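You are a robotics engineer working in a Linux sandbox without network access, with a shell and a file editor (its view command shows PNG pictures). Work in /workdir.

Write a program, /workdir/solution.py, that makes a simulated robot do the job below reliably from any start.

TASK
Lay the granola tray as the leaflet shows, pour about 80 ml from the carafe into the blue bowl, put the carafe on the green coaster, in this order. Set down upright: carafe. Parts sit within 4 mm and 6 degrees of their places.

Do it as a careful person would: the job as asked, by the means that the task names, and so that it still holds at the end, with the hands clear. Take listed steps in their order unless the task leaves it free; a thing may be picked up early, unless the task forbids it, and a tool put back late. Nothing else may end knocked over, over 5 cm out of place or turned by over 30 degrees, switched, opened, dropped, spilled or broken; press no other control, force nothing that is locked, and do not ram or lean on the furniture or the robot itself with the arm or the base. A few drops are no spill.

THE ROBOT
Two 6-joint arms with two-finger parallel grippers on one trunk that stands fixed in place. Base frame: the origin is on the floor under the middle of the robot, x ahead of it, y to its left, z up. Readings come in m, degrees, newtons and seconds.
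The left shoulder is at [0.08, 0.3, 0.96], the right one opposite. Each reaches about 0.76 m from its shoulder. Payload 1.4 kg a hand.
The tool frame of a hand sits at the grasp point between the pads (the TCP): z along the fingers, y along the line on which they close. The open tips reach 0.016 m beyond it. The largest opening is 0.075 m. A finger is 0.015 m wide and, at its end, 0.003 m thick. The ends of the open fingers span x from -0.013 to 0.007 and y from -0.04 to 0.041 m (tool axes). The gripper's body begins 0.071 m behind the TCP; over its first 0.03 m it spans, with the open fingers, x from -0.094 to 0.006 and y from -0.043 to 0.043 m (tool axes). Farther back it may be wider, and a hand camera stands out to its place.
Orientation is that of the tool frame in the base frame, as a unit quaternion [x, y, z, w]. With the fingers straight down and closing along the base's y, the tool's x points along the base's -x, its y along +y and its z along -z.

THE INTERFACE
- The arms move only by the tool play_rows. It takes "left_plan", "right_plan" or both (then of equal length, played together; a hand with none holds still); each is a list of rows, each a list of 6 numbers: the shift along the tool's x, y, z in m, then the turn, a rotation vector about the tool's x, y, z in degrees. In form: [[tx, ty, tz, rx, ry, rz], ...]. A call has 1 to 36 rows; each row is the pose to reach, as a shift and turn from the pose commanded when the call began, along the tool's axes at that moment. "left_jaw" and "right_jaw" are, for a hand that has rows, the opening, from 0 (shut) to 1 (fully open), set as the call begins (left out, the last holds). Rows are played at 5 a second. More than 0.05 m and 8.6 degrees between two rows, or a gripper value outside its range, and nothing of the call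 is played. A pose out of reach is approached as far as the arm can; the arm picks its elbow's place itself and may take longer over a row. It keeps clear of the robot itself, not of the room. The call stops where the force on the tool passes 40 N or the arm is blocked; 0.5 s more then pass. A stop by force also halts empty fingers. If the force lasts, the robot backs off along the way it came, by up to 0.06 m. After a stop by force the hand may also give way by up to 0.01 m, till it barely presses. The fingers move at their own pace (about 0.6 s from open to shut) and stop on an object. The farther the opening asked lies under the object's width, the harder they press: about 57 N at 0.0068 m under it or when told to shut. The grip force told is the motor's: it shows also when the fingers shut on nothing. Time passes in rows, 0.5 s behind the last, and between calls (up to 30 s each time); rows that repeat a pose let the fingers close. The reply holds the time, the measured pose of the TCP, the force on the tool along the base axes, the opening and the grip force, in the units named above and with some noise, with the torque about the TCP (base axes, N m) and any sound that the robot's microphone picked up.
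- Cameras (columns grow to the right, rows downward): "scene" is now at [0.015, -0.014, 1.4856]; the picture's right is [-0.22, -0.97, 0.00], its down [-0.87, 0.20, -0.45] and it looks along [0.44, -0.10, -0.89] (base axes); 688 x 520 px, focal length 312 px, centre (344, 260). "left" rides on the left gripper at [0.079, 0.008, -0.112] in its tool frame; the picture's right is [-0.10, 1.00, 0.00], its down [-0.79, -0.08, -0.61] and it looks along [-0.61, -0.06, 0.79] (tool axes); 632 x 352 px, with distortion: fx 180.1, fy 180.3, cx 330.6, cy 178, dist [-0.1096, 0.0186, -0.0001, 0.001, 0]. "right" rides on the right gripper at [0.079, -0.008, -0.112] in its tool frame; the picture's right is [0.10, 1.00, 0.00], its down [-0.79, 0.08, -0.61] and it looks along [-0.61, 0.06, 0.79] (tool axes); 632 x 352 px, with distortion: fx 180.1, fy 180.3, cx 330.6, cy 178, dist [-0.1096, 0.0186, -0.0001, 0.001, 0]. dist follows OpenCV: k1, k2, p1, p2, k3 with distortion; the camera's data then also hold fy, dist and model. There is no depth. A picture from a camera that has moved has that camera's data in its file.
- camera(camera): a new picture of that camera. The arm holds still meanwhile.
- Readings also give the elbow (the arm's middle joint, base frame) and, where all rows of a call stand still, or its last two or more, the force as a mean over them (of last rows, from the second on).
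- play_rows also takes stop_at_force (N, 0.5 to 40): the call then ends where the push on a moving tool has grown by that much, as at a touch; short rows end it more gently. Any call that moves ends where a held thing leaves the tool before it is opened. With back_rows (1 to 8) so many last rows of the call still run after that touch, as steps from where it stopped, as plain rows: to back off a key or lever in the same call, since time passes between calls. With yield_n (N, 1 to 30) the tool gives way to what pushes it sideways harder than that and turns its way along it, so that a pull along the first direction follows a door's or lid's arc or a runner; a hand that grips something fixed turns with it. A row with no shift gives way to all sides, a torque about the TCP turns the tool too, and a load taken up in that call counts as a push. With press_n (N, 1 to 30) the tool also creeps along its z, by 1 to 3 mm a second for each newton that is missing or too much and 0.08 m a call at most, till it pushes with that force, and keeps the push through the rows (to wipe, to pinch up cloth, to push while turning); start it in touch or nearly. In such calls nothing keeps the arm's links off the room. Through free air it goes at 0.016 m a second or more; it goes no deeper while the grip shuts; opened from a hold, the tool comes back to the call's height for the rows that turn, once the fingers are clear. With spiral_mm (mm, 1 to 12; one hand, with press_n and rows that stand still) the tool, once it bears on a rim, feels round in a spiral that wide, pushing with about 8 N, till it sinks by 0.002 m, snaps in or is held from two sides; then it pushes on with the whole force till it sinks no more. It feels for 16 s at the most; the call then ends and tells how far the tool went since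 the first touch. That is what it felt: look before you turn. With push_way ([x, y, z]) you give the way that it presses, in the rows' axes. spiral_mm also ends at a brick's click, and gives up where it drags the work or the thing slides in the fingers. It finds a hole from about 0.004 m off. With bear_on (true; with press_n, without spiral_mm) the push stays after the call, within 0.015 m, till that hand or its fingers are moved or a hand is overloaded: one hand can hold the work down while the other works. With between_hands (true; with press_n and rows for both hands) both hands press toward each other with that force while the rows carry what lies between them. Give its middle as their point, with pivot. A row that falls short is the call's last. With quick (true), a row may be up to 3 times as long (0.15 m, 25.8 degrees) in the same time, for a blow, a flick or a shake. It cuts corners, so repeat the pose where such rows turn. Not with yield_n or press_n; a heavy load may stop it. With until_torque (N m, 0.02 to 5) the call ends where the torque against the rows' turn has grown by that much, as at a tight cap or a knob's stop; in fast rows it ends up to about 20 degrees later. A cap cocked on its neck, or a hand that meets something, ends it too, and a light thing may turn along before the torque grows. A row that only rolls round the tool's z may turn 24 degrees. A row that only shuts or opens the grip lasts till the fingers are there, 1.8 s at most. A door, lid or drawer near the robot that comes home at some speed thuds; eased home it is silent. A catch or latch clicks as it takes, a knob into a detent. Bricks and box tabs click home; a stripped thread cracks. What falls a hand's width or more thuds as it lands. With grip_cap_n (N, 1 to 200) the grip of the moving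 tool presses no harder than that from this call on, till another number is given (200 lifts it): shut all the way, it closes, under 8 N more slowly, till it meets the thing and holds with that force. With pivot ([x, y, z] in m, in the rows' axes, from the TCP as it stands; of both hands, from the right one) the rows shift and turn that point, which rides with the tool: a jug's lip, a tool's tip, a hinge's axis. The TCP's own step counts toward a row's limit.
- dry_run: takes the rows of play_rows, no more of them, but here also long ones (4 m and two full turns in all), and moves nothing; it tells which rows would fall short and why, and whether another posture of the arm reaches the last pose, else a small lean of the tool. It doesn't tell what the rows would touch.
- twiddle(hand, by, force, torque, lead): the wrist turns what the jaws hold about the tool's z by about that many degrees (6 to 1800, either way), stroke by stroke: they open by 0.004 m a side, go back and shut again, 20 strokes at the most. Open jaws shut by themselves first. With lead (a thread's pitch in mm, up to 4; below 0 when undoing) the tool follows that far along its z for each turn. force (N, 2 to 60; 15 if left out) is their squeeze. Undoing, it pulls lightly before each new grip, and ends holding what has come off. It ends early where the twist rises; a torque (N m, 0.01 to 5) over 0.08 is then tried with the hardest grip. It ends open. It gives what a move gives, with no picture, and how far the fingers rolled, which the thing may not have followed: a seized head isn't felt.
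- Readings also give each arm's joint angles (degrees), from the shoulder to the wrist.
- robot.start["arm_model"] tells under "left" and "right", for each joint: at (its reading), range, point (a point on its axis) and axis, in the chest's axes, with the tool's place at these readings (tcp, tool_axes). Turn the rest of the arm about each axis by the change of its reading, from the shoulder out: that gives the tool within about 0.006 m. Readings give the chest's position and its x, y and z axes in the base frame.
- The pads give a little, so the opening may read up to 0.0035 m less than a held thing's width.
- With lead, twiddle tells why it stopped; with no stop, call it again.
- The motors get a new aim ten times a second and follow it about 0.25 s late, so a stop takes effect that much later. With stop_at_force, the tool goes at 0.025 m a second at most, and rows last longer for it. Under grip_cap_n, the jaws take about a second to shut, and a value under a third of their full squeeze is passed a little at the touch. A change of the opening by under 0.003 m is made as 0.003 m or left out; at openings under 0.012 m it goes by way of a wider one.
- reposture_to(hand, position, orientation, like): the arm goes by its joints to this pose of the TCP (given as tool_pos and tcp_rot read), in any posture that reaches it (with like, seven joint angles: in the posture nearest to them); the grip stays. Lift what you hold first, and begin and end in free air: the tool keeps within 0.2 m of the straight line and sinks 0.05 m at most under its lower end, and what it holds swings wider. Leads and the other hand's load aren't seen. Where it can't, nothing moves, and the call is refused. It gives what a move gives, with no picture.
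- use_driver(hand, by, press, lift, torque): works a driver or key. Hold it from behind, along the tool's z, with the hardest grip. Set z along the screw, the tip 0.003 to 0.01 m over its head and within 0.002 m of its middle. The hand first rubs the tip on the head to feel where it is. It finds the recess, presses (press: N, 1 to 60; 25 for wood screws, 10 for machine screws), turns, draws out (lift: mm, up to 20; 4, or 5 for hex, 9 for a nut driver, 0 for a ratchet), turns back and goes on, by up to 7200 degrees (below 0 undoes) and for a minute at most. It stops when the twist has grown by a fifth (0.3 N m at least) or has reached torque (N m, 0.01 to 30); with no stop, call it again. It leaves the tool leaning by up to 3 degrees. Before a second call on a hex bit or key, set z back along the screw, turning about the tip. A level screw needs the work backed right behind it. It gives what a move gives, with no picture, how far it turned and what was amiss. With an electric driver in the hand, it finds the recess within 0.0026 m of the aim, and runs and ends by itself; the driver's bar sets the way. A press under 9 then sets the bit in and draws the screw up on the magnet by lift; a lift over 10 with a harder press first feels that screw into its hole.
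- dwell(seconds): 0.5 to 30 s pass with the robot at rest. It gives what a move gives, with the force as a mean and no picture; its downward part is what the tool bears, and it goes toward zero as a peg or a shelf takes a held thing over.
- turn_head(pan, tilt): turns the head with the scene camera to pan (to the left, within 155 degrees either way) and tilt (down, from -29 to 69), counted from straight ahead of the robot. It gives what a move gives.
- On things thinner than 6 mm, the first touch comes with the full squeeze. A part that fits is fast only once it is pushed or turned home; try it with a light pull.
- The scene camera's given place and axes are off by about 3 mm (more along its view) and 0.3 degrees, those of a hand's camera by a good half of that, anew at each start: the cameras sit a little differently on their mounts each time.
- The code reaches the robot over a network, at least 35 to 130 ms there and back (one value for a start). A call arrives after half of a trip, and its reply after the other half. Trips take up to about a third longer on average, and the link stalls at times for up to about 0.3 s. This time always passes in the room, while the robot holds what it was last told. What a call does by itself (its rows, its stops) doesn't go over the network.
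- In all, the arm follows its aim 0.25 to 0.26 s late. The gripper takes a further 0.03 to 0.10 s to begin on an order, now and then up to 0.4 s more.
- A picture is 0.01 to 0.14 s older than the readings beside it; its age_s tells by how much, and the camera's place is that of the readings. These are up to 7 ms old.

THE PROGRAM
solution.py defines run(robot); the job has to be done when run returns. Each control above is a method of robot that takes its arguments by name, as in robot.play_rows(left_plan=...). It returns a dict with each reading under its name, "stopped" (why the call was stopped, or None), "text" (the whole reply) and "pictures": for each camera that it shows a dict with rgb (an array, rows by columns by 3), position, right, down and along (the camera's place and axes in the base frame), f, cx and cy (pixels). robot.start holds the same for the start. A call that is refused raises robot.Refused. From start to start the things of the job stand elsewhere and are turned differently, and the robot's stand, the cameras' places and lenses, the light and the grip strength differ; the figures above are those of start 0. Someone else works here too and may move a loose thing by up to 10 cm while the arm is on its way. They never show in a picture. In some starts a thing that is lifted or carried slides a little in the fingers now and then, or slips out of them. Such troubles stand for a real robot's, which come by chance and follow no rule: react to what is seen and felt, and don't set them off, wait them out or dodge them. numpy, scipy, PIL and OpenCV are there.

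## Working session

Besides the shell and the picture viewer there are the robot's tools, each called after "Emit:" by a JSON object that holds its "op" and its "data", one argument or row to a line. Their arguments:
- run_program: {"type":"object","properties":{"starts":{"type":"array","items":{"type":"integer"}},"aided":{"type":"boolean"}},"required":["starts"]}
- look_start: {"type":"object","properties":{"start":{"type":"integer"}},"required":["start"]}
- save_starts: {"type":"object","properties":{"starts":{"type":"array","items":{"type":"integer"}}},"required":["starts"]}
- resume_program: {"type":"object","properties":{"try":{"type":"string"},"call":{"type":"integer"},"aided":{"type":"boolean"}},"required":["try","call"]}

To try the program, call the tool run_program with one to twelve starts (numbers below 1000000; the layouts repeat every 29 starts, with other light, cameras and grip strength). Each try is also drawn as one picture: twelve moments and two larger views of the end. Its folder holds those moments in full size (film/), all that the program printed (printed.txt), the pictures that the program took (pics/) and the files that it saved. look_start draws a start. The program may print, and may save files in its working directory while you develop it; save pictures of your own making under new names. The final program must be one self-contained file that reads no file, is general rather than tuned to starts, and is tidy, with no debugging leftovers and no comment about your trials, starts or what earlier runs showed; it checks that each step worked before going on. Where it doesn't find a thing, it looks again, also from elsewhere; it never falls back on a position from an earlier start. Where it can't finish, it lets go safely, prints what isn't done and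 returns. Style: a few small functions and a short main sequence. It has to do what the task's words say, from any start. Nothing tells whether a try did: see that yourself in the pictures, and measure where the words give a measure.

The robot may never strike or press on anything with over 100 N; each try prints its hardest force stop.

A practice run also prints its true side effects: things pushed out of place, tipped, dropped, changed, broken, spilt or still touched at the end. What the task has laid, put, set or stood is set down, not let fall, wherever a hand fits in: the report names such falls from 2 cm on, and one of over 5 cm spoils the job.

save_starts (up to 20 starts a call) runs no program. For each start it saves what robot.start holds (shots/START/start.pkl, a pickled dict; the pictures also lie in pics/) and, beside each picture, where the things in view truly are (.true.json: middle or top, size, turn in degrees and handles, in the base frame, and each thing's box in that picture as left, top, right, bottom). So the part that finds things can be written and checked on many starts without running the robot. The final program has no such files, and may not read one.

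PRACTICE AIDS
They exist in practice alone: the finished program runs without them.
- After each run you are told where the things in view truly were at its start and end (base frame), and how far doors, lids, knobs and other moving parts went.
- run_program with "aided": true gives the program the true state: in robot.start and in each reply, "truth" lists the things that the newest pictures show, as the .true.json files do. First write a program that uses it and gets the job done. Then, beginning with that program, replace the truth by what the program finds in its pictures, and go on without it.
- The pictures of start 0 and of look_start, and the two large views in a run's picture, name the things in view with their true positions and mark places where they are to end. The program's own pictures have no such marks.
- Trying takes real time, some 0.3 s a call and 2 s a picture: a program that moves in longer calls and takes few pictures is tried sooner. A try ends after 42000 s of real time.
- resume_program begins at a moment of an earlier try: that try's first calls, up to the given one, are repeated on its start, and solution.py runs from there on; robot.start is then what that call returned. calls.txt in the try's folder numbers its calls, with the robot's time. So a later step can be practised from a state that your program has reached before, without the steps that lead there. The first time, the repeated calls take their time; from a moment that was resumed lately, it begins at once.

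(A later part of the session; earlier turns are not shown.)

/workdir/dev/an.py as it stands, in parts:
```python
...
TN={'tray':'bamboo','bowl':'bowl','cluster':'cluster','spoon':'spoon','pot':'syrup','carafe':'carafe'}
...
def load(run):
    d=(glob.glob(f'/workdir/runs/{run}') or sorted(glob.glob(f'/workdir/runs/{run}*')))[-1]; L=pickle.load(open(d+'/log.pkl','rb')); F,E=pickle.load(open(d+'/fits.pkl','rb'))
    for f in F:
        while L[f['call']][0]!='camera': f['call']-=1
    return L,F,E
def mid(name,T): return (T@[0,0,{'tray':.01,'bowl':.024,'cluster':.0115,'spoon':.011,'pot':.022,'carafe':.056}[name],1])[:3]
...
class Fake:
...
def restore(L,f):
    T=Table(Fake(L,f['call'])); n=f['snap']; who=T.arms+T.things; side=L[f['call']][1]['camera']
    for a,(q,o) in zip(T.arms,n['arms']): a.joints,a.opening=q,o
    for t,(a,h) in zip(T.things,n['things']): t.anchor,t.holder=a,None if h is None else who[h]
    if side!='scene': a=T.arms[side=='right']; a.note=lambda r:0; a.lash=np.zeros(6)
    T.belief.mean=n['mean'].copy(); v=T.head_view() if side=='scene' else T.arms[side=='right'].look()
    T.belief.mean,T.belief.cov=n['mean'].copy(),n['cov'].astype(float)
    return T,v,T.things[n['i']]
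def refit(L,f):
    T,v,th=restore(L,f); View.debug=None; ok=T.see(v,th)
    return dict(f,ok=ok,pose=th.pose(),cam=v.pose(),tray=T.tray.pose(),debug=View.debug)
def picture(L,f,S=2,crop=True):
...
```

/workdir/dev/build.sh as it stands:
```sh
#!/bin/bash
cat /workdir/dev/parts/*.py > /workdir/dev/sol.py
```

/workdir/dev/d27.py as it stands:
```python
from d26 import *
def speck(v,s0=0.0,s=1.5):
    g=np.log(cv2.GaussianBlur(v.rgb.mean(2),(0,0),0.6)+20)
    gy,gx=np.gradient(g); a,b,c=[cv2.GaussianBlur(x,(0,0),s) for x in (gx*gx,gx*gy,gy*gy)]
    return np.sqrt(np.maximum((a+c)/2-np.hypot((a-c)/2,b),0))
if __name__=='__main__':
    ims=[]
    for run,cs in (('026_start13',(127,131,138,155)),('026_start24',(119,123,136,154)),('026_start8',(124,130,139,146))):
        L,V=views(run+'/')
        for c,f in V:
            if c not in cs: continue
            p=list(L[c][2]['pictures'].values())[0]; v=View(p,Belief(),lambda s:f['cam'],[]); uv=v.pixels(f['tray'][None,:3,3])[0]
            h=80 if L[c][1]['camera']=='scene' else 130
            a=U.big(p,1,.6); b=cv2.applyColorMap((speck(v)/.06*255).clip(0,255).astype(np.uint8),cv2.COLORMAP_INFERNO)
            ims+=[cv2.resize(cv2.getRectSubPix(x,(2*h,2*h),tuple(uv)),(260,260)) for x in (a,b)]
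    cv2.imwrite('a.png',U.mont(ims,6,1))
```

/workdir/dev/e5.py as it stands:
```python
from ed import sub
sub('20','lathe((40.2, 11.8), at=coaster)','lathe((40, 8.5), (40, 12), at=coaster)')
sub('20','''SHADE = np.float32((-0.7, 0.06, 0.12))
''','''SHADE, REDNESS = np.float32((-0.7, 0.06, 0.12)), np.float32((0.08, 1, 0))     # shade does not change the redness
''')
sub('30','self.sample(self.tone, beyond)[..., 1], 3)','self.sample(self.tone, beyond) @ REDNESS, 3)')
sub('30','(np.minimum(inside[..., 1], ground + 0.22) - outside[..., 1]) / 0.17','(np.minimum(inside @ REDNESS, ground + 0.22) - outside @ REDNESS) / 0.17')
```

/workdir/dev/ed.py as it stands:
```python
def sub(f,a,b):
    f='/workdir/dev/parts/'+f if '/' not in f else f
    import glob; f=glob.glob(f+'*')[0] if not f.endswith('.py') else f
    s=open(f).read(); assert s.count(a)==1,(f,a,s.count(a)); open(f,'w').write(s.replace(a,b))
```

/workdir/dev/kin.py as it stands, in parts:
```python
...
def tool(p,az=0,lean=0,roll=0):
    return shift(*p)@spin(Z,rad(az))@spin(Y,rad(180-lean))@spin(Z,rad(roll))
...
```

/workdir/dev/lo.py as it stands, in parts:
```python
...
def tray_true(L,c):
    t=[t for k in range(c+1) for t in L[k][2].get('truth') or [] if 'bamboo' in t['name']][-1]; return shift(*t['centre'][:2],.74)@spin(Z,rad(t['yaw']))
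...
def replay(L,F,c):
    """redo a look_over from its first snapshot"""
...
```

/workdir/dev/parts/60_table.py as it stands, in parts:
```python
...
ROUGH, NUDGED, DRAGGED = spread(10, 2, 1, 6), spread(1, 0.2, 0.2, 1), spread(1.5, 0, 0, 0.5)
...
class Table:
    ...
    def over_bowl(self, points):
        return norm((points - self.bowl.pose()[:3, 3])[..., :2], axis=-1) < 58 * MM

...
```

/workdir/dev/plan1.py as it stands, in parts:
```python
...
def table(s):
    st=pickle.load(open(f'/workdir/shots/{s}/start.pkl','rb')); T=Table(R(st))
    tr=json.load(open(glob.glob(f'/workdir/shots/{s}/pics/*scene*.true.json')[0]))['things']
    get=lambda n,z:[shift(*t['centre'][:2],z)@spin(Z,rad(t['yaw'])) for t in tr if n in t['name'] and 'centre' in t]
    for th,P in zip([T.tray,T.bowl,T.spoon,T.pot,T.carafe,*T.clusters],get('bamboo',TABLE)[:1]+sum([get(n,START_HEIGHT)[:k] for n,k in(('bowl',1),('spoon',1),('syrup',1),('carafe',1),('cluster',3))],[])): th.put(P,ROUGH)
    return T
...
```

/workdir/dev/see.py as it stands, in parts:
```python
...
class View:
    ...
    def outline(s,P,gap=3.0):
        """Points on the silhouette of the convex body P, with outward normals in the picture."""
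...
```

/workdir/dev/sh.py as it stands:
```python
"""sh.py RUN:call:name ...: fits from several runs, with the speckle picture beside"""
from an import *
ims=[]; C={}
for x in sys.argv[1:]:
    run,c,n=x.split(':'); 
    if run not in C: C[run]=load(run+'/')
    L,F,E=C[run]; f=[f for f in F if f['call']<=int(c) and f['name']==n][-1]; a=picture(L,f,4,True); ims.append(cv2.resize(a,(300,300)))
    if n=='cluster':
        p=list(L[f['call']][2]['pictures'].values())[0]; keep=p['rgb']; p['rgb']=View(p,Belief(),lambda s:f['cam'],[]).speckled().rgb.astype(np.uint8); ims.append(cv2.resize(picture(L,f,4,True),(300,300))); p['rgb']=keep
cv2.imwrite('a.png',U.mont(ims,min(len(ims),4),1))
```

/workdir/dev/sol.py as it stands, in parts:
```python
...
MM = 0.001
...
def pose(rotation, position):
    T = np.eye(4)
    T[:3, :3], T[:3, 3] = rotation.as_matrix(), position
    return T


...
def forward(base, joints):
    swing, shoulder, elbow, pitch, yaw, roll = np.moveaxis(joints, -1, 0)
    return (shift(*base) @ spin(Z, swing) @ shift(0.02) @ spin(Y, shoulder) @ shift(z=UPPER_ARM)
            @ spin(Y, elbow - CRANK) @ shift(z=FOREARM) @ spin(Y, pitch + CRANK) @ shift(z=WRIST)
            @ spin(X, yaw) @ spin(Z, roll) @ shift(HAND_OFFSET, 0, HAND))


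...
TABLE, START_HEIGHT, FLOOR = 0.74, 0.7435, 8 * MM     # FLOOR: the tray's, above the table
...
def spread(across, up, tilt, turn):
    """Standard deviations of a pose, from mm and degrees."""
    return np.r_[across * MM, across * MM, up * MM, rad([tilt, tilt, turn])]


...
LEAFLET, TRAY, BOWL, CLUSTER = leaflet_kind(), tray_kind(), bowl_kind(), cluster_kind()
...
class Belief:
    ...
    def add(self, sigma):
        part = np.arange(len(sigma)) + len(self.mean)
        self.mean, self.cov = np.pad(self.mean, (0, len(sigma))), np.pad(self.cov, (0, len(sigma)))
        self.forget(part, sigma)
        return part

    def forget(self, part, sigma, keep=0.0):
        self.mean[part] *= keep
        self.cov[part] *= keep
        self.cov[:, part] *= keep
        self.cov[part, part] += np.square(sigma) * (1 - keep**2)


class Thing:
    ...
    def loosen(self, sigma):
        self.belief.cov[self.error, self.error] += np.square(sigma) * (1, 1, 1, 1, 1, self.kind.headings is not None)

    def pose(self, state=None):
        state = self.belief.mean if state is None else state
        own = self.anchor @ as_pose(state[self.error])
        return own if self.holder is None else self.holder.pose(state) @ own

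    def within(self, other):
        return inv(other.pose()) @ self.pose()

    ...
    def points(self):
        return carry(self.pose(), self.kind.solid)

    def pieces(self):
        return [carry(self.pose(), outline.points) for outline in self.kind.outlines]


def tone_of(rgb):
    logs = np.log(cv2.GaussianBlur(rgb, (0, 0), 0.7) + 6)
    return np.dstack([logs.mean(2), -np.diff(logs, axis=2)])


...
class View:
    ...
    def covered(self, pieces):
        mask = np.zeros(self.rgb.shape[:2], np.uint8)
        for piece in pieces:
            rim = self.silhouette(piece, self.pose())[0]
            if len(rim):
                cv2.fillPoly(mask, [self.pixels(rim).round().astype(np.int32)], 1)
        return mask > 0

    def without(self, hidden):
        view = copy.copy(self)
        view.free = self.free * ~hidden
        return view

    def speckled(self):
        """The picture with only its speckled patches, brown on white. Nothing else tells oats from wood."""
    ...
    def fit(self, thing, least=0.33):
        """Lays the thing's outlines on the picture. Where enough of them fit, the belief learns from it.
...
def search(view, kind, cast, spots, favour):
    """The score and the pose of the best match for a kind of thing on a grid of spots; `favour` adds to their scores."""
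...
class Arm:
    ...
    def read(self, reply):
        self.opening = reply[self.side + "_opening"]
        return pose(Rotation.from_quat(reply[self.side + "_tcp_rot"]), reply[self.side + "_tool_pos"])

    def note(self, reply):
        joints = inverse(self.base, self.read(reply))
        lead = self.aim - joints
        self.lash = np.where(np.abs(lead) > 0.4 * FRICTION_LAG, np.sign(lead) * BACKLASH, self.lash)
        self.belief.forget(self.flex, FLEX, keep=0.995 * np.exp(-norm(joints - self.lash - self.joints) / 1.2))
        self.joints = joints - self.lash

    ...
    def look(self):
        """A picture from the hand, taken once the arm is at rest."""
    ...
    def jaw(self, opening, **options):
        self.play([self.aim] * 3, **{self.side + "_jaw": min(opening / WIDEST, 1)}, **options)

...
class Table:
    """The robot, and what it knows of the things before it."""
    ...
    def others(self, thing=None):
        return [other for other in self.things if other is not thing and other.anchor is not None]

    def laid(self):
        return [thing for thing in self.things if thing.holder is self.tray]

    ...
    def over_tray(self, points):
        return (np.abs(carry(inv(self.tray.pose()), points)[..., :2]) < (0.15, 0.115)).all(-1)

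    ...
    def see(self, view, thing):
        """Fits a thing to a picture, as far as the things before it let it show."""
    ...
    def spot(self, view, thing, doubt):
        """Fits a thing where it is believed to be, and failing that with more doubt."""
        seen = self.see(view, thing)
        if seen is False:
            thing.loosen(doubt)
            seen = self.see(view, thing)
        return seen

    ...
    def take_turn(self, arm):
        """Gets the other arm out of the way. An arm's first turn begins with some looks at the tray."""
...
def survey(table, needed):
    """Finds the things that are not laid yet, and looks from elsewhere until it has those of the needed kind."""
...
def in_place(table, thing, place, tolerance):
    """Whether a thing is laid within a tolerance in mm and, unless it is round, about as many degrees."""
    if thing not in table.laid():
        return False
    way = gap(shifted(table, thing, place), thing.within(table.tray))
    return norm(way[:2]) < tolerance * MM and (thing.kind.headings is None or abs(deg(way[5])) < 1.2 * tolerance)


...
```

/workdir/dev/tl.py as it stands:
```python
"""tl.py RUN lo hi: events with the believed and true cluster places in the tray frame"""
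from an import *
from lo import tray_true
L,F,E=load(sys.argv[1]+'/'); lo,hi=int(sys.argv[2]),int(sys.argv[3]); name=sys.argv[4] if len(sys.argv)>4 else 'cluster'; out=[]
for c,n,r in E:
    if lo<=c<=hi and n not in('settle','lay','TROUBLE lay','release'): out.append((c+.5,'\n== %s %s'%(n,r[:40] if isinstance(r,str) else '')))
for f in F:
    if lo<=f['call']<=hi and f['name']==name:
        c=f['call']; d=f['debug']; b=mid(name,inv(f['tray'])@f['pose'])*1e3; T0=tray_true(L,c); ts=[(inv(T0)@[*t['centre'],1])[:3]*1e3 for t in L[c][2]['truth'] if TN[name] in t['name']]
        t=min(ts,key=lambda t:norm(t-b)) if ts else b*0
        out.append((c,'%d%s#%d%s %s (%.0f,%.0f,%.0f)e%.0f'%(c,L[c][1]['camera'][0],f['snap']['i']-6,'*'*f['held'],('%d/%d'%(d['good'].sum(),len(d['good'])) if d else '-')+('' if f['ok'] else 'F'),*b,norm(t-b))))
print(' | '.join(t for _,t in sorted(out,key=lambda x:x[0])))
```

```bash
cd /workdir/dev; python3 rl.py carafe 027_start23 027_start22; python3 tl.py 027_start23 520 545 carafe; python3 sh.py 027_start23:528:carafe 027_start23:532:carafe 027_start23:538:carafe 027_start23:541:carafe;  python3 rl.py cluster,bowl 027_start23 027_start16 | cut -c1-400 | head -20
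```

```text
start23 533 Rca l55 -4,-6,4 . -3,-5,1 |-2,-6,0 . . .  g1 [ 0.1  0.2 -0.1] bel [2.8 5.8 1.1]
start22 566 Rca l61 0,1,1 . . 1,0,1 |0,0,0 . . .  g1 [ 0.2 -0.1  0.4] bel [-1.2 -0.3 -0.1]
521r#-1* 65/106 (-101,-63,99)e5 | 523r#-1* 65/107 (-100,-64,96)e6 | 527r#-1* 28/53 (-101,-65,80)e6 | 532r#-1* 22/42 (-101,-65,73)e7 | 
== look_over  | 538r#-1 63/93 (-102,-67,68)e4 | 540r#-1 51/91 (-102,-68,68)e3
start23 40 Lbo l26 -1,0,2 . |1,-0,0 . . .  g1 [-0.6 -0.4 -0.8] bel [1.2 0.3 0.3]
start23 84 Lcl l29 -0,5,1 . |1,5,-0 . . .  g1 [-0.5 -0.1 -1.1] bel [ 0.9 -4.6  2.1]
start23 131 Lcl l41 1,-1,-0 . . |. 2,-1,-0 . .  g1 [-0.4 -0.4  0.8] bel [0.7 0.9 0.7]
start23 226 Lcl l15 -5,2,6t2 . -2,1,4 0,1,3 -1,0,3 |-1,0,-0 0,1,-0 . .  g1 [-0.3  0.2 -0.9] bel [-0.  -0.5 -0.8]
start23 273 Lcl l13 1,1,1 . -0,0,1 -5,2,1t2 -4,3,1 -2,3,1 -2,4,1 |-2,4,-0 . . .  g1 [ 0.8 -0.4  0.6] bel [ 1.1 -1.6 -0.5]
start23 320 Lcl l29 -1,1,2 . -3,0,2 -2,1,2t2 -2,2,2 |-2,2,-0 . . .  g1 [-0.1 -0.1 -1.1] bel [0.9 0.  1. ]
start23 436 Lbo l28 1,1,1 . |2,0,0 . . .  g1 [-0.8 -0.1  0.4] bel [-0.6 -1.1  0.1]
start23 478 Lcl l16 0,2,1 . 0,2,-0 1,1,-0 -1,1,-0 |1,2,-0 . . .  g1 [-0.7 -1.6  1. ] bel [ 1.3 -0.9  0. ]
start16 48 Lbo l26 0,-0,1 . 0,-1,1 |0,-1,0 . . .  g1 [-0.2 -0.4 -1.8] bel [-0.5  1.4  1.7]
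start16 92 Lcl l15 -0,-0,2 . -1,1,-0 0,1,-0 |-3,1,-0 . . .  g1 [0.4 0.3 2.4] bel [-1.2 -2.1 -1.2]
start16 134 Lcl l16 -3,-0,2 . |-3,-0,-0 . . .  g1 [0.3 0.3 1.1] bel [ 2.1 -0.4 -1.1]
```

View /workdir/dev/a.png

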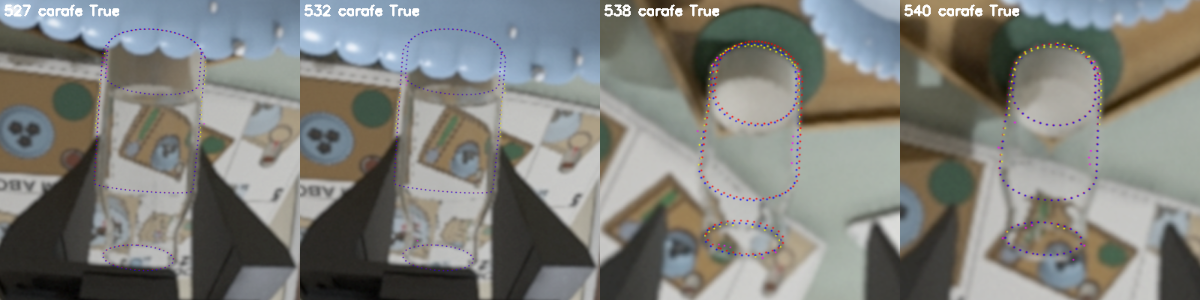

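```bash
cd /workdir/dev; cat moved.py; cat > bp.py <<'E'
"""when the laid bowl truly moved, with the believed and the true clearance of the hand"""
from an import *
from lo import tray_true
for run in sys.argv[1:]:
  for d in sorted(glob.glob(f'/workdir/runs/{run}*')):
    L,F,E=load(d.split('/')[-1]+'/'); last=None; out=[]; ev=[(c,n,r) for c,n,r in E if n in('pick','set_down','release','look_over')]; n_cl=sum(n=='set_down' and r[1]=='cluster' for c,n,r in ev)
    for i,(n,k,r) in enumerate(L):
        b=[t for t in r.get('truth') or [] if 'bowl' in t['name'] and 'centre' in t]
        if not b: continue
        p=np.array(b[0]['centre']); e=[x for x in ev if x[0]<i]
        if last is not None and e and norm(p-last[1])>.0013:
            who=[x for x in e if x[1]=='pick'][-1]
            if who[2][1]!='bowl':
                f=[f for f in F if f['call']<=i][-1]; tool=f['tools'][who[2][0]=='right']; loc=tool[:3,:3].T@(p-last[1])*1e3; ax=tool[:3,2]
                out.append('%d-%d %s %s+%d lean%.0f d_tool(%.0f,%.0f)'%(last[0],i,who[2][1][:2],e[-1][1][:4],i-e[-1][0],deg(np.arccos(-ax[2])),loc[0],loc[1]))
        last=i,p
    print(d.split('/')[-1],n_cl,' | '.join(out))
E
python3 bp.py 024 027
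```

```text
"""when things moved while not held"""
from an import *
for run in sys.argv[1:]:
  for d in sorted(glob.glob(f'/workdir/runs/{run}*')):
    L,F,E=load(d.split('/')[-1]+'/'); last={}; out=[]
    for i,(n,k,r) in enumerate(L):
        ev=[e for e in E if e[0]<i and e[1] in('pick','set_down','release','survey','pour','let_go','look_over')]; ev=ev[-1] if ev else (0,'',[])
        for t in r.get('truth') or []:
            nm=[k for k,v in TN.items() if v in t['name']]
            if nm and nm[0]!='cluster' and 'centre' in t:
                nm=nm[0]; c=np.array(t['centre'])
                if nm in last and norm((c-last[nm][0])[:2])>.0013:
                    mine=[e for e in E if last[nm][1]-40<e[0]<i and e[1] in('pick','set_down','release','pour') and (nm in [x for x in e[2] if isinstance(x,str)] or e[1]=='pour' and nm=='carafe')]
                    if not mine: out.append('%s %d-%d %s %s%s'%(nm,last[nm][1],i,((c-last[nm][0])[:2]*1e3).round(),ev[1],ev[2][:2]))
                last[nm]=c,i
    print(d.split('/')[-1],' | '.join(out))
024_start0 5 
024_start1 6 89-90 cl rele+2 lean28 d_tool(-2,-1) | 90-91 cl rele+3 lean28 d_tool(1,1) | 132-133 cl set_+11 lean15 d_tool(-1,0) | 158-159 cl pick+15 lean28 d_tool(-1,-2) | 212-213 cl pick+19 lean34 d_tool(-1,3) | 229-230 cl rele+2 lean34 d_tool(1,3) | 249-250 cl pick+11 lean34 d_tool(-2,2) | 273-274 cl rele+2 lean35 d_tool(-0,-3) | 358-359 sp set_+6 lean11 d_tool(-1,2)
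024_start11 6 218-219 cl rele+2 lean34 d_tool(-1,2) | 527-528 sp set_+1 lean20 d_tool(-46,-159) | 546-547 sp set_+20 lean23 d_tool(-1,1) | 571-572 sp pick+10 lean15 d_tool(-6,-9) | 602-603 sp set_+16 lean10 d_tool(-1,1) | 652-653 sp set_+15 lean23 d_tool(-3,3) | 661-662 sp rele+2 lean23 d_tool(-3,-4) | 679-680 sp pick+9 lean14 d_tool(-1,-1) | 704-705 sp set_+13 lean12 d_tool(-1,2) | 710-711 sp rele+2 lean11 d_tool(-0,-7) | 728-729 sp pick+9 lean32 d_tool(-2,-0) | 729-730 sp pick+10 lean32 d_tool(-3,1) | 734-735 sp pick+15 lean32 d_tool(0,-5) | 736-737 sp set_+1 lean32 d_tool(-1,-5) | 738-739 sp set_+3 lean31 d_tool(-2,-1) | 740-741 sp set_+5 lean31 d_tool(3,-3) | 765-766 sp pick+8 lean22 d_tool(-2,0) | 780-781 sp set_+5 lean22 d_tool(3,-1) | 806-807 sp pick+8 lean22 d_tool(-2,-0) | 809-810 sp pick+11 lean23 d_tool(2,1) | 816-817 sp set_+3 lean21 d_tool(4,6) | 819-820 sp set_+6 lean22 d_tool(-1,-1) | 825-826 sp set_+12 lean23 d_tool(1,-1) | 832-833 sp rele+2 lean22 d_tool(-4,3)
024_start17 3 96-97 cl rele+2 lean23 d_tool(3,0) | 97-98 cl rele+3 lean23 d_tool(-0,1)
024_start20 3 
024_start6 3 
027_start12 4 
027_start16 3 92-93 cl rele+1 lean15 d_tool(0,-2)
027_start19 2 
027_start21 4 212-213 cl rele+2 lean23 d_tool(1,-1)
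027_start22 6 200-201 cl pick+9 lean8 d_tool(1,-0) | 204-205 cl pick+13 lean8 d_tool(0,1) | 206-207 cl pick+15 lean8 d_tool(0,-2) | 449-450 cl pick+11 lean15 d_tool(-1,3) | 505-506 cl set_+13 lean36 d_tool(1,-1) | 508-509 cl rele+1 lean36 d_tool(-0,3) | 509-510 cl rele+2 lean36 d_tool(2,0)
027_start23 7 84-85 cl rele+1 lean29 d_tool(-1,-2) | 102-103 cl pick+9 lean40 d_tool(-1,3) | 111-112 cl pick+18 lean40 d_tool(1,1) | 456-457 cl pick+11 lean15 d_tool(-3,0) | 475-476 cl set_+13 lean16 d_tool(0,1) | 478-479 cl rele+1 lean16 d_tool(1,-3)
```

```bash
cd /workdir/dev; cat > cl3.py <<'E'
"""cluster belief errors in the hand's level frame (ahead, side, up) at stages of a transfer; relative to the true tray"""
from an import *
from lo import tray_true
R=[]
for run in sys.argv[1:]:
  for d in sorted(glob.glob(f'/workdir/runs/{run}*')):
    L,F,E=load(d.split('/')[-1]+'/'); ev=[e for e in E if e[1] in('pick','set_down','release','look_over') or e[1][:7]=='TROUBLE']
    for a,b,c,e in zip(ev,ev[1:],ev[2:],ev[3:]):
        if (a[1],b[1],c[1])!=('pick','set_down','release') or a[2][1]!='cluster': continue
        s=a[2][0]=='right'; fs=[f for f in F if a[0]<f['call']<=c[0] and f['name']=='cluster']; calls=sorted({f['call'] for f in fs}); row=[]
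        if len(calls)!=9: continue
        for k in [calls[i] for i in (2,3,4,5,8)]:
            f=[f for f in fs if f['call']==k][-1]; P=mid('cluster',tray_true(L,k)@inv(f['tray'])@f['pose']); t=min([np.array(t['centre']) for t in L[k][2]['truth'] if 'cluster' in t['name']],key=lambda t:norm(t-P))
            tool=f['tools'][s]; y=tool[:3,1]*(1,1,0); y/=norm(y); x=np.cross(y,(0,0,1)); row+=[(P-t)@x*1e3,(P-t)@y*1e3,(P-t)[2]*1e3]
        f0=fs[0]; inb=norm((inv(f0['tray'])@f0['pose'])[:2,3])<.15
        R.append(row+[deg(np.arccos(-tool[2,2])),inb])
R=np.array(R); A=R[R[:,-1]==0]; print(len(A),'before grip | after | lifted | over bowl | last'); print(A[:,:15].mean(0)); print(A[:,:15].std(0)); print(np.abs(A[:,12:15]).max(0))
A=R[R[:,-1]==1]; print(len(A),'re-picks'); print(A[:,:15].mean(0)); print(A[:,:15].std(0))
print(R[R[:,-1]==0][:,[0,3,6,9,12,14,15]].round().astype(int).T)
E
python3 cl3.py 023 024 027
```

```text
40 before grip | after | lifted | over bowl | last
[-0.6  1.1 -0.  -0.8  0.8 -0.1 -0.8  0.6  0.  -1.  -0.6  0.4 -0.3 -0.2 -0.2]
[2.4 2.1 0.2 2.7 1.9 0.3 2.7 2.  1.1 1.7 1.5 1.5 1.6 1.  1. ]
[4.6 2.5 2.4]
32 re-picks
[-0.4  0.3  1.3 -1.   0.3  1.2 -1.1  0.4  1.8 -1.4 -0.3  0.8 -0.6  0.3  0.3]
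[1.5 2.1 1.1 1.8 1.6 1.1 1.7 1.2 1.1 1.6 1.2 1.5 1.5 1.3 1.5]
[[ 1 -1 -3 -2 -6  5  3 -4 -1  2 -1  1 -2 -1 -2 -1 -1 -2  3 -2 -3  2 -2 -2 -1 -1 -1  0 -4  1  0  1 -4 -3 -3  3  3  1  2  2]
 [ 0 -2 -4 -3 -8  6  3 -5  0  2 -1  0 -3 -1 -3  0 -2 -2  3 -2 -3  2 -2 -2 -1 -2  0  1 -5  1  0  2 -4 -3 -2  2  3 -1  1  1]
 [ 1 -2 -4 -3 -8  6  4 -5  2  1 -1  2 -1 -1 -1  1 -2 -3  4 -4 -4  1 -2 -2  0 -2  0  1 -6  1  1  1 -4 -3 -2  2  1 -1  1  0]
 [-2 -3 -4  1 -3 -2  1 -2  0 -2  0 -1 -1 -2 -2 -2  1 -1  0 -1  0  0  0  1  1  0 -4 -1 -5  0  0  2 -1 -1 -2  2 -1 -5 -2 -2]
 [ 0 -2 -2  0 -1 -1  1 -1  3 -2  0  2 -2 -1 -1 -3  1  0 -1 -1 -1  0  2  1  2  1  1 -1 -3 -1  1  2  2  0 -1  1  0 -5 -2 -1]
 [ 0 -1  0 -1  1  0 -2 -1 -2  2  1 -2  0 -1  0  1  0  0  1  0  0  0  0 -1 -2  0 -1  0  0  0 -1 -1 -1  0  1 -1  1  2 -1  1]
 [16 16 15 28 35  8 42 15 36 15 15 35 42 16 17 28 15 28 15 16 15 23 33 33 29 38 34 34 40 28 29 15 16 33 34 14 15 29 13 29]]
```

```bash
cd /workdir/dev; python3 tl.py 027_start22 153 262; python3 - <<'E'
from an import *
L,F,E=load('027_start22/')
for c in (207,229): print(c,L[c][2]['left_opening'],[ (t['centre'],t['tilt']) for t in L[c-1][2]['truth']+L[c-2][2]['truth'] if 'cluster' in t['name']][-3:])
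for r in ('12','16','19','21','22','23'):
    L,F,E=load('027_start%s/'%r); c=[c for c,n,x in E if x=='injected'][0]; print(r,sorted({t['tilt'] for k in range(c,c+12) for t in L[k][2].get('truth') or [] if 'cluster' in t['name']}))
E
```

```text
== TROUBLE set_down injected | 
== let_go  | 
== survey  | 158l#2 7/16F (-43,73,22)e6 | 158l#2 15/25 (-43,76,21)e6 | 
== pick  | 161l#2 8/29F (-43,76,21)e6 | 161l#2 9/29 (-43,77,22)e5 | 165l#2 15/33F (-43,77,22)e5 | 165l#2 7/33F (-43,77,22)e5 | 165l#2 15/33F (-43,77,22)e5 | 165l#2 7/33F (-43,77,22)e5 | 
== TROUBLE pick the cluster is not where it was | 
== let_go  | 
== survey  | 169l#2 4/27F (-44,76,22)e5 | 169l#2 24/27 (-45,75,21)e4 | 
== pick  | 172l#2 9/30F (-45,75,21)e4 | 172l#2 14/30 (-45,75,22)e4 | 177l#2 12/33F (-45,75,22)e4 | 177l#2 10/33F (-45,75,22)e4 | 177l#2 12/33F (-45,75,22)e4 | 177l#2 10/33F (-45,75,22)e4 | 
== TROUBLE pick the cluster is not where it was | 
== let_go  | 
== survey  | 181l#2 0/27F (-47,75,22)e4 | 181l#2 21/27 (-45,75,22)e4 | 
== pick  | 184l#2 6/30F (-45,75,22)e4 | 184l#2 15/30 (-46,75,21)e4 | 188l#2 15/33F (-46,75,21)e4 | 188l#2 10/33F (-46,75,21)e4 | 188l#2 15/33F (-46,75,21)e4 | 188l#2 10/33F (-46,75,21)e4 | 
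== TROUBLE pick the cluster is not where it was | 
== let_go  | 
== survey  | 192l#2 -F (39,65,22)e57 | 192l#2 -F (39,65,22)e57 | 
== pick  | 195l#2 -F (39,65,22)e57 | 195l#2 -F (39,65,22)e57 | 199l#2 -F (39,65,22)e57 | 199l#2 -F (39,65,22)e57 | 204l#2 -F (39,65,22)e58 | 204l#2 -F (39,65,22)e58 | 
== TROUBLE pick the fingers missed the cluster | 
== let_go  | 
== survey  | 214l#2 6/28F (-50,85,22)e11 | 214l#2 9/22 (-44,87,22)e13 | 
== pick  | 217l#2 4/29F (-44,87,22)e13 | 217l#2 13/29 (-44,87,22)e12 | 221l#2 8/33F (-44,87,22)e12 | 221l#2 12/33 (-44,86,22)e12 | 226l#2 11/37F (-44,86,22)e12 | 226l#2 15/37 (-44,86,22)e12 | 
== TROUBLE pick the fingers missed the cluster | 
== let_go  | 
== survey  | 234l#2 3/27F (-40,77,22)e4 | 234l#2 16/27 (-40,74,21)e4 | 
== pick  | 237l#2 7/29F (-40,74,21)e4 | 237l#2 12/29 (-40,74,22)e4 | 241l#2 13/33F (-40,74,22)e4 | 241l#2 15/33 (-40,74,22)e5 | 245l#2 21/37F (-40,74,22)e5 | 245l#2 17/37 (-40,74,22)e5 | 247l#2 10/23F (-40,74,22)e5 | 247l#2 9/23 (-40,74,22)e5 | 249l#2* 16/23 (-43,73,48)e5 | 
== set_down  | 251l#2* 18/23 (6,2,50)e5 | 253l#2* 21/23 (10,4,48)e5 | 261l#2* -F (8,4,29)e4
207 0.0 [([0.352, 0.085, 0.763], 0), ([0.376, 0.11, 0.764], 0), ([0.351, 0.163, 0.758], 114)]
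229 0.0207 [([0.352, 0.088, 0.763], 0), ([0.381, 0.108, 0.763], 0), ([0.35, 0.163, 0.758], 114)]
12 [0, 122]
16 [0]
19 [0]
21 [0, 7]
22 [0, 114]
23 [0]
```

```bash
cd /workdir/dev; cat > rf.py <<'E'
"""refit all fits of clusters over the tray; verdicts and errors"""
from an import *
from lo import tray_true
R={}
for run in sys.argv[1:]:
  for d in sorted(glob.glob(f'/workdir/runs/{run}*')):
    L,F,E=load(d.split('/')[-1]+'/'); seen=set()
    for f in F:
        if f['name']!='cluster' or (f['call'],f['snap']['i']) in seen or L[f['call']][1]['camera']=='scene': continue
        seen.add((f['call'],f['snap']['i'])); b=(inv(f['tray'])@f['before'])[:3,3]
        if abs(b[0])>.15 or abs(b[1])>.115: continue
        T0=tray_true(L,f['call']); ts=[(inv(T0)@[*t['centre'],1])[:3] for t in L[f['call']][2]['truth'] if 'cluster' in t['name']]
        if not ts: continue
        t=min(ts,key=lambda t:norm(t-b))
        if norm((t-b)[:2])>.012: continue
        g=refit(L,f); ev=[e for e in E if e[0]<f['call'] and e[1] in('pick','set_down','look_over','survey')][-1][1]
        where='bowl' if norm(b[:2]-(-.006,.012))<.055 else 'wood'
        T,v,th=restore(L,f); ok=T.see(v,th); e=mid('cluster',th.within(T.tray))-t
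        R.setdefault((where,ev),[]).append((ok is True,ok is False,norm(e[:2])*1e3,norm((mid('cluster',inv(f['tray'])@f['before'])-t)[:2])*1e3))
for k,x in sorted(R.items()): x=np.array(x); print(k,len(x),'true %d false %d'%(x[:,0].sum(),x[:,1].sum()),'rms %.2f (before %.2f)'%tuple(np.sqrt((x[:,2:]**2).mean(0))))
E
sed -i 's/g=refit(L,f); //' rf.py; python3 rf.py 024_start1 027
cat > e2.py <<'E'
from ed import sub
sub('60','''            hidden = wall | view.covered([other.points() for other in nearer if other is not self.bowl])
''','''            hidden = wall | view.covered([other.points() for other in self.others(thing) if other.kind is CLUSTER])
''')
sub('60','''or view.speckled().without(hidden).fit(thing)
''','''or view.speckled().without(hidden).fit(thing) or None
''')
sub('30','''        self.tone = tone_of(self.rgb)
        self.free''','''        self.tone, self.blur = tone_of(self.rgb), 0.5
        self.free''')
sub('30','''        view.tone = tone_of(view.rgb)
''','''        view.tone, view.blur = tone_of(view.rgb), 2
''')
sub('30','np.hypot(0.5, outline.rough','np.hypot(self.blur, outline.rough')
sub('35','''        cast = tone_of(cv2.medianBlur(view.rgb.astype(np.uint8), 41).astype(np.float32))
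''','''        size = 2 * int(0.05 * view.focal[0] / (view.pose()[Z, 3] - TABLE)) + 1
        cast = tone_of(cv2.medianBlur(view.rgb.astype(np.uint8), size).astype(np.float32))
''')
sub('60','''(view.speckled(), np.where(''','''(view.speckled().without(view.covered(table.bowl.pieces())),
                                         np.where(''')
sub('70','< 7 * MM','< 9 * MM')
E
python3 e2.py; ./build.sh; python3 rf.py 024_start1 027
```

```text
('bowl', 'look_over') 169 true 159 false 3 rms 2.05 (before 2.30)
('bowl', 'pick') 46 true 32 false 3 rms 2.15 (before 2.36)
('bowl', 'set_down') 128 true 87 false 0 rms 2.34 (before 2.45)
('bowl', 'survey') 1 true 1 false 0 rms 0.25 (before 8.39)
('wood', 'look_over') 6 true 6 false 0 rms 1.23 (before 1.56)
('wood', 'pick') 55 true 30 false 10 rms 3.97 (before 4.02)
('wood', 'set_down') 12 true 10 false 2 rms 1.16 (before 1.11)
('wood', 'survey') 13 true 13 false 0 rms 5.33 (before 5.59)
('bowl', 'look_over') 169 true 155 false 2 rms 2.05 (before 2.30)
('bowl', 'pick') 46 true 26 false 1 rms 2.16 (before 2.36)
('bowl', 'set_down') 128 true 85 false 0 rms 2.34 (before 2.45)
('bowl', 'survey') 1 true 1 false 0 rms 0.36 (before 8.39)
('wood', 'look_over') 6 true 6 false 0 rms 1.23 (before 1.56)
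('wood', 'pick') 55 true 39 false 0 rms 3.99 (before 4.02)
('wood', 'set_down') 12 true 12 false 0 rms 1.17 (before 1.11)
('wood', 'survey') 13 true 13 false 0 rms 5.17 (before 5.59)
```

```bash
cd /workdir/dev; cat > lo2.py <<'E'
"""cluster errors after look_over: along the line of sight, across; by place"""
from lo import *
R=[]
for run in sys.argv[1:]:
  for d in sorted(glob.glob(f'/workdir/runs/{run}*')):
    L,F,E=load(d.split('/')[-1]+'/'); pour=min([c for c,n,r in E if n=='pour']+[9999])
    for c,n,r in [e for e in E if e[1]=='look_over' and e[0]<pour]:
        what=[e for e in E if e[1]=='set_down' and e[0]<=c][-1][2][1]
        if what!='cluster': continue
        T,k,v=replay(L,F,c); T0=tray_true(L,k); a=T.arms[r[0]=='right']; eye=(inv(T.tray.pose())@[*a.base,1])[:2]; u=-eye/norm(eye); w=np.array([-u[1],u[0]])
        i=[f for f in F if f['call']<=c and f['name']=='cluster' and f['held']][-1]['snap']['i']
        bt=[(inv(T0)@[*t['centre'],1])[:3] for t in L[k][2]['truth'] if 'bowl' in t['name']][0]; eb=(mid('bowl',T.bowl.within(T.tray))-bt)*1e3
        for th in T.clusters:
            if th not in T.laid(): continue
            b=mid('cluster',th.within(T.tray)); t,tt=min([((inv(T0)@[*t['centre'],1])[:3],t) for t in L[k][2]['truth'] if 'cluster' in t['name']],key=lambda t:norm(t[0]-b)); e=(b-t)*1e3
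            if tt['tilt']<10 and norm(e)<10: R.append((e[:2]@u,e[:2]@w,e[2],eb[:2]@u,eb[:2]@w,T.things.index(th)==i))
R=np.array(R); np.set_printoptions(precision=2)
for m in (1,0): A=R[R[:,-1]==m]; print('just laid' if m else 'earlier',len(A),A[:,:5].mean(0),A[:,:5].std(0),np.percentile(norm(A[:,:2],axis=1),[50,90,100]))
print(np.corrcoef(R[:,[0,1,3,4]].T))
E
python3 lo2.py 023 024 027
```

```text
Traceback (most recent call last):
  File "/workdir/dev/lo2.py", line 10, in <module>
    T,k,v=replay(L,F,c); T0=tray_true(L,k); a=T.arms[r[0]=='right']; eye=(inv(T.tray.pose())@[*a.base,1])[:2]; u=-eye/norm(eye); w=np.array([-u[1],u[0]])
          ~~~~~~^^^^^^^
  File "/workdir/dev/lo.py", line 23, in replay
    T.spot(v,T.tray,4*DRAGGED)
    ~~~~~~^^^^^^^^^^^^^^^^^^^^
  File "/workdir/dev/sol.py", line 913, in spot
    seen = self.see(view, thing)
  File "/workdir/dev/sol.py", line 903, in see
    hidden = view.covered([outline for other in nearer for outline in other.pieces()])
                                                                      ~~~~~~~~~~~~^^
  File "/workdir/dev/sol.py", line 355, in pieces
    return [carry(self.pose(), outline.points) for outline in self.kind.outlines]
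                  ~~~~~~~~~^^
  File "/workdir/dev/sol.py", line 342, in pose
    own = self.anchor @ as_pose(state[self.error])
                                ~~~~~^^^^^^^^^^^^
IndexError: index 102 is out of bounds for axis 0 with size 102
```

```bash
cd /workdir/dev; python3 lo2.py 024 027
```

```text
just laid 43 [-0.35 -0.04  1.44 -1.03 -1.15] [1.23 1.53 1.08 2.75 2.77] [1.35 3.08 6.05]
earlier 42 [-0.39 -0.03  1.33 -0.22 -1.37] [1.49 1.46 0.83 2.21 3.57] [1.25 3.04 7.44]
[[ 1.    0.08  0.07 -0.  ]
 [ 0.08  1.    0.04  0.3 ]
 [ 0.07  0.04  1.    0.05]
 [-0.    0.3   0.05  1.  ]]
```

```bash
cd /workdir/dev; cat > lo2.py <<'E'
"""cluster errors after look_over: along the line of sight, across; by place"""
from lo import *
R=[];N=[]
for run in sys.argv[1:]:
  for d in sorted(glob.glob(f'/workdir/runs/{run}*')):
    L,F,E=load(d.split('/')[-1]+'/'); pour=min([c for c,n,r in E if n=='pour']+[9999])
    for c,n,r in [e for e in E if e[1]=='look_over' and e[0]<pour]:
        what=[e for e in E if e[1]=='set_down' and e[0]<=c][-1][2][1]
        if what!='cluster': continue
        ks=sorted({f['call'] for f in F if f['call']>c})[:2]; k=ks[-1]; fs=[f for f in F if f['call']==k]; T0=tray_true(L,k); eye=(inv(fs[0]['tray'])@[.08,.3 if r[0]=='left' else -.3,1,1])[:2]; u=-eye/norm(eye); w=np.array([-u[1],u[0]])
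        i=[f for f in F if f['call']<=c and f['name']=='cluster' and f['held']][-1]['snap']['i']; fb=[f for f in fs if f['name']=='bowl']
        if not fb: continue
        bt=[(inv(T0)@[*t['centre'],1])[:3] for t in L[k][2]['truth'] if 'bowl' in t['name']][0]; eb=(mid('bowl',inv(fb[-1]['tray'])@fb[-1]['pose'])-bt)*1e3
        for j,f in {f['snap']['i']:f for f in fs if f['name']=='cluster'}.items():
            b=mid('cluster',inv(f['tray'])@f['pose']); t,tt=min([((inv(T0)@[*t['centre'],1])[:3],t) for t in L[k][2]['truth'] if 'cluster' in t['name']],key=lambda t:norm(t[0]-b)); e=(b-t)*1e3
            if tt['tilt']<10 and norm(e)<10: R.append((e[:2]@u,e[:2]@w,e[2],eb[:2]@u,eb[:2]@w,j==i)); N.append((d[-11:],k,j,e.round(1),eb.round(1)))
R=np.array(R); np.set_printoptions(precision=2)
for m in (1,0): A=R[R[:,-1]==m]; print('just laid' if m else 'earlier',len(A),A[:,:5].mean(0),A[:,:5].std(0),np.percentile(norm(A[:,:2],axis=1),[50,90,100]))
print(np.corrcoef(R[:,[0,1,3,4]].T))
for i in np.argsort(-norm(R[:,:2],axis=1))[:8]: print(N[i])
E
python3 lo2.py 023 024 027
```

```text
just laid 58 [0.05 0.13 1.   0.   0.35] [1.15 1.07 0.78 1.15 1.02] [1.33 2.33 3.85]
earlier 63 [-0.06  0.37  0.95 -0.06  0.55] [1.59 1.32 0.76 1.27 1.01] [1.57 3.2  4.59]
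[[ 1.   -0.22  0.55 -0.19]
 [-0.22  1.   -0.12  0.77]
 [ 0.55 -0.12  1.   -0.18]
 [-0.19  0.77 -0.18  1.  ]]
('/023_start0', 447, 7, array([ 0.9, -4.5,  0.5]), array([-2.8,  1.2,  0.5]))
('/023_start0', 447, 8, array([-1. , -4.4,  0.7]), array([-2.8,  1.2,  0.5]))
('/023_start0', 493, 8, array([-3. , -2.8,  0.8]), array([-2.2,  0.5,  1.3]))
('/023_start1', 220, 6, array([-2. ,  3.3,  1.1]), array([-2.2,  1.4,  1.4]))
('/023_start1', 220, 7, array([-3.8,  0.1,  2.6]), array([-2.2,  1.4,  1.4]))
('/024_start1', 280, 7, array([-0.7, -3.7,  2.5]), array([ 0.6, -1.1,  1.4]))
('/023_start2', 221, 8, array([-1.8,  2.8, -0.3]), array([-1.1,  0.6,  0.3]))
('/023_start0', 405, 8, array([-2. , -2.5,  0.8]), array([-0.4, -2.8,  0.2]))
```

```bash
cd /workdir/dev; cat > lo3.py <<'E'
"""look_over replayed with a looser prior for the thing just set down"""
from lo import *
R={}
def replay2(L,F,c,i,extra):
    fs=[f for f in F if f['call']>c]; calls=sorted({f['call'] for f in fs})[:2]; T=None
    for k in calls:
        f=[f for f in fs if f['call']==k][0]; side=L[k][1]['camera']
        if T is None: T,v,_=restore(L,f); T.things[i].loosen(spread(extra,0,0,0))
        else:
            a=T.arms[side=='right']; T.robot.r=L[k][2]; q=f['snap']['arms'][side=='right'][0]; a.aim=q; a.note({side+'_opening':f['snap']['arms'][side=='right'][1],side+'_tcp_rot':Rotation.from_matrix(forward(a.base,q)[:3,:3]).as_quat(),side+'_tool_pos':forward(a.base,q)[:3,3]}) if 0 else None
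            T.belief.forget(a.flex,FLEX,keep=.995*np.exp(-norm(q-a.joints)/1.2)); a.joints=q; v=a.look()
        T.spot(v,T.tray,4*DRAGGED)
        for th in T.laid():
            if th.kind.name in [g['name'] for g in fs if g['call']==k]: T.spot(v,th,3*NUDGED)
    return T,k
for run in sys.argv[1:]:
  for d in sorted(glob.glob(f'/workdir/runs/{run}*')):
    L,F,E=load(d.split('/')[-1]+'/')
    for c,n,r in [e for e in E if e[1]=='look_over']:
        what=[e for e in E if e[1]=='set_down' and e[0]<=c][-1][2][1]; i=[f for f in F if f['call']<=c and f['name']==what and f['held']][-1]['snap']['i']; row=[]
        for extra in (0,2.5,5):
            T,k=replay2(L,F,c,i,extra); b=mid(what,T.things[i].within(T.tray)); ts=[(inv(tray_true(L,k))@[*t['centre'],1])[:3] for t in L[k][2]['truth'] if TN[what] in t['name'] and t['tilt']<5]
            if ts: row.append(min(norm((b-t)[:2]) for t in ts)*1e3)
        if row and row[0]<10: R.setdefault(what,[]).append(row)
for n,x in R.items(): x=np.array(x); print(n,len(x),np.sqrt((x**2).mean(0)).round(2).tolist(),x.max(0))
print(np.array(R['carafe']).T)
E
python3 lo3.py 024_start0 024_start17 024_start20 027_start2 027_start12
```

```text
bowl 10 [1.0, 1.07, 1.1] [1.9 2.  2.1]
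cluster 26 [1.3, 1.17, 1.14] [2.7 3.  3.2]
spoon 7 [1.36, 1.41, 1.43] [2.1 2.1 2.1]
pot 6 [1.37, 1.38, 1.38] [1.7 1.8 1.9]
carafe 12 [2.06, 1.92, 2.09] [4.  3.8 3.9]
[[1.4 1.4 4.  1.  1.2 1.4 0.5 0.4 3.6 1.8 0.9 3. ]
 [2.1 1.9 1.  1.4 1.7 1.6 0.4 0.5 3.8 1.8 1.  2.9]
 [2.4 2.  1.7 1.5 2.  1.7 1.1 1.1 3.9 1.9 1.  2.8]]
```

```bash
cd /workdir/dev; cat > e3.py <<'E'
from ed import sub
sub('60','spread(1, 0.2, 0.2, 1), spread(1.5','spread(1.5, 0.2, 0.2, 1), spread(1.5')
sub('60','''            stayed = thing in table.others() and (thing is table.leaflet or thing is table.tray and table.see(view, thing))
            if thing not in known and (stayed or seek(table, view, cast, thing, known)):
''','''            if thing not in known and (stayed(table, view, thing) or seek(table, view, cast, thing, known)):
''')
sub('60','''def seek(table''','''def stayed(table, view, thing):
    """Whether the leaflet, the tray or a cluster in the bowl is where it was. The other things are sought anew."""
    if thing.anchor is None:
        return False
    snug = thing.kind is CLUSTER and table.over_bowl(thing.pose()[:3, 3])
    return thing is table.leaflet or (thing is table.tray or snug) and table.see(view, thing)


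def seek(table''')
sub('70','''        if table.spot(view, thing, ROUGH * share) is False:
''','''        if table.spot(view, thing, ROUGH * share) is False and (share or kind is not CLUSTER):
''')
sub('70','''table.bowl.within(table.tray))[:2] / 2) @ place''','''table.bowl.within(table.tray))[:2] / 3) @ place''')
sub('70','goes half the way that','goes a third of the way that')
sub('70','''    verdicts = {thing: [] for thing in table.laid()}
''','''    verdicts = {thing: [] for thing in table.laid() if thing.kind is not CLUSTER or not table.poured}
''')
sub('90','if not in_place(table, *part, 3)]','if not in_place(table, *part, 4 if part[0] is table.bowl else 3)]')
E
python3 e3.py; ./build.sh; python3 -c "import sol"; sed -n '/^def seek/,/^def lookouts/p' parts/60_table.py
```

```text
def seek(table, view, cast, thing, known):
    """Searches a picture for a thing, near its last place if it has one and apart from the known things."""
    kind, loose, new = thing.kind, thing.kind.grips is not None, thing.anchor is None
    spots = area(0.15, 0.95, -0.8, 0.7, START_HEIGHT if loose else TABLE)
    near = {"cluster": table.bowl, "pot": table.spoon, "carafe": table.pot}.get(kind.name) if new else thing
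    away = norm(spots - near.pose()[:3, 3], axis=2) if near in table.others() else np.full(spots.shape[:2], 0.2)
    favour = 0.1 * (away < 15 * MM) * (kind is CLUSTER) - (away > 0.3)
    if loose:
        x, y, _ = np.moveaxis(carry(inv(table.leaflet.pose()), spots), -1, 0)
        favour -= (x > -0.02) & (np.abs(y) < 0.3)
        favour -= sum(0.15 * (norm((spots - blank)[..., :2], axis=2) < 15 * MM) for blank in thing.blanks)
        spots[table.over_tray(spots), Z] = TABLE + FLOOR + 2 * MM
    small = [piece for other in known if other.kind in (SPOON, POT, CLUSTER) for piece in other.pieces()]
    hidden = cv2.dilate(view.covered(small).astype(np.uint8), np.ones((3, 3))) > 0
    tries = [(view, favour)]
    if kind is CLUSTER and table.bowl in table.others():
        wood = table.over_tray(spots) & ~table.over_bowl(spots)
        close = norm(spots - view.pose()[:3, 3], axis=2) < 0.27
        tries = [(view, favour - wood), (view.speckled().without(view.covered(table.bowl.pieces())),
                                         np.where(wood & close, 0.12 + favour, -1))]
    score, at = max((search(picture.without(hidden), kind, cast, spots, favour) for picture, favour in tries),
                    key=lambda match: match[0])
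    if score < kind.least:
        return False
    untouched = new or thing.origin is None and thing.distance(at[:3, 3]) < 15 * MM
    thing.put(at, spread(12, 0, 0, 4) if not loose else spread(10, 0.7, 0.3, 6) if untouched else ROUGH)
    table.see(view, thing)
    return True


def lookouts(table, needed):
```

```bash
cd /workdir/dev; cat > e4.py <<'E'
from ed import sub
sub('70','''            thing.blanks.append(thing.pose()[:3, 3])
''','')
sub('70','''    table.take_turn(arm)
    arm.jaw(kind.opening + 10 * MM)
''','''    thing.blanks.append(thing.pose()[:3, 3])
    table.take_turn(arm)
    arm.jaw(kind.opening + 10 * MM)
''')
sub('70','''    thing.origin, thing.blanks = thing.pose(), []
''','''    thing.origin = thing.pose()
''')
sub('70','''    thing.loosen(spread(*kind.play) * (1.3''','''    thing.blanks.clear()
    thing.loosen(spread(*kind.play) * (1.3''')
sub('30','# where a close look did not find it','# where a hand went for it in vain')
sub('35','''def search(view''','''def search(view''')
sub('60','''    tries = [(view, favour)]
    if kind is CLUSTER and table.bowl in table.others():
        wood = table.over_tray(spots) & ~table.over_bowl(spots)
        close = norm(spots - view.pose()[:3, 3], axis=2) < 0.27
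        tries = [(view, favour - wood), (view.speckled().without(view.covered(table.bowl.pieces())),
                                         np.where(wood & close, 0.12 + favour, -1))]
    score, at = max((search(picture.without(hidden), kind, cast, spots, favour) for picture, favour in tries),
                    key=lambda match: match[0])
''','''    on_wood = kind is CLUSTER and table.over_tray(spots) & ~table.over_bowl(spots)
    score, at = search(view.without(hidden), kind, cast, spots, favour - on_wood)
    if score < kind.least and kind is CLUSTER:
        close = on_wood & (norm(spots - view.pose()[:3, 3], axis=2) < 0.27)
        patches = view.speckled().without(hidden | view.covered(table.bowl.pieces()))
        score, at = search(patches, kind, cast, spots, np.where(close, favour + 0.12 * (thing.origin is not None), -1))
''')
sub('60','''        return norm((points - self.bowl.pose()[:3, 3])[..., :2], axis=-1) < 58 * MM''','''        return norm((points - self.bowl.pose()[:3, 3])[..., :2], axis=-1) < 58 * MM''')
sub('60','''            if thing not in known and thing.kind.grips is None:
                break
''','''            if thing not in known and (thing.kind.grips is None or thing.anchor is None):
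                break
''')
E
python3 e4.py; ./build.sh; python3 -c "import sol"; ls; cat > sv.py <<'E'
"""first survey on the saved starts' own head pictures is covered by earlier tools"""
E
rm sv.py
```

```text
__pycache__
a.png
an.py
b.png
ba.pkl
ba.py
base.py
bp.py
build.sh
c.png
cal1.py
cal2.py
cal3.py
cl.py
cl2.py
cl3.py
ctl.py
d26.py
d27.py
d28.py
d29.py
d30.py
d31.py
d32.py
e1.py
e2.py
e3.py
e4.py
e5.py
ed.py
ev1.py
ev2.py
ev3.py
exp.py
foot.py
fric.py
fric2.py
full.txt
gr.py
head.txt
inj.txt
k4.py
k5.py
k6.py
kfit.py
kfit2.py
kfit3.py
kfit4.py
kin.py
lagstat.py
last2.py
lay.py
lead.py
leaf.pkl
leaf.py
leaflet_top.png
lo.py
lo2.py
lo3.py
lv.py
lv2.py
mont.py
moved.py
parts
parts_c5
parts_c6
parts_c7
path.py
plan0.py
plan1.py
plan2.py
pnp.py
rec.py
rel.py
rf.py
rl.py
score.py
see.py
sh.py
shapes.py
slides.py
sol.py
spy.py
t1.py
t2.py
tab.py
tb.py
tl.py
util.py
v1.py
v2.py
```

```bash
cd /workdir/dev; python3 - <<'E'
from ed import sub
sub('60','if thing not in known and (thing.kind.grips is None or thing.anchor is None):','if thing.anchor is None and thing.kind in (TRAY, LEAFLET, BOWL):')
E
./build.sh; rm -f d27.py e1.py e2.py e3.py e4.py e5.py; cat > sv.py <<'E'
"""first survey replayed on the logged head pictures of earlier runs"""
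from an import *
for d in sorted(glob.glob('/workdir/runs/02[47]*')):
    L,F,E=load(d.split('/')[-1]+'/'); heads=[i for i,x in enumerate(L[:14]) if x[0]=='camera' and x[1]['camera']=='scene']; R=Fake(L,0); it=iter(heads)
    R.camera=lambda camera:L[next(it)][2]; T=Table(R); T.park=lambda a:0
    try: survey(T,T.bowl)
    except Exception as e: print(d,repr(e))
    print(d[-7:],[round(min(norm((mid(t.kind.name,t.pose())-x['centre'])[:2]) for x in L[0][2]['truth'] if TN[t.kind.name] in x['name'])*1e3) for t in T.others() if t.kind is not LEAFLET],end=' ')
E
python3 sv.py; cp inj.txt ../solution.py
```

```text
_start0 [5, 6, 8, 5, 9, 4, 5, 4] _start1 [4, 3, 5, 5, 6, 5, 5, 5] start11 [3, 5, 4, 1, 6, 4, 3, 3] start17 [2, 2, 1, 5, 1, 4, 4, 4] start20 [5, 6, 5, 7, 5, 5, 5, 5] _start6 [12, 11, 17, 13, 18, 9, 9, 8] start12 [10, 9, 10, 9, 14, 7, 7, 7] start16 [12, 13, 14, 13, 18, 10, 9, 10] start19 [5, 11, 6, 8, 7, 9, 8, 10] start21 [6, 9, 6, 5, 8, 7, 9, 8] start22 [2, 4, 3, 3, 3, 5, 5, 5] start23 [8, 12, 7, 7, 7, 11, 9, 9] 
```

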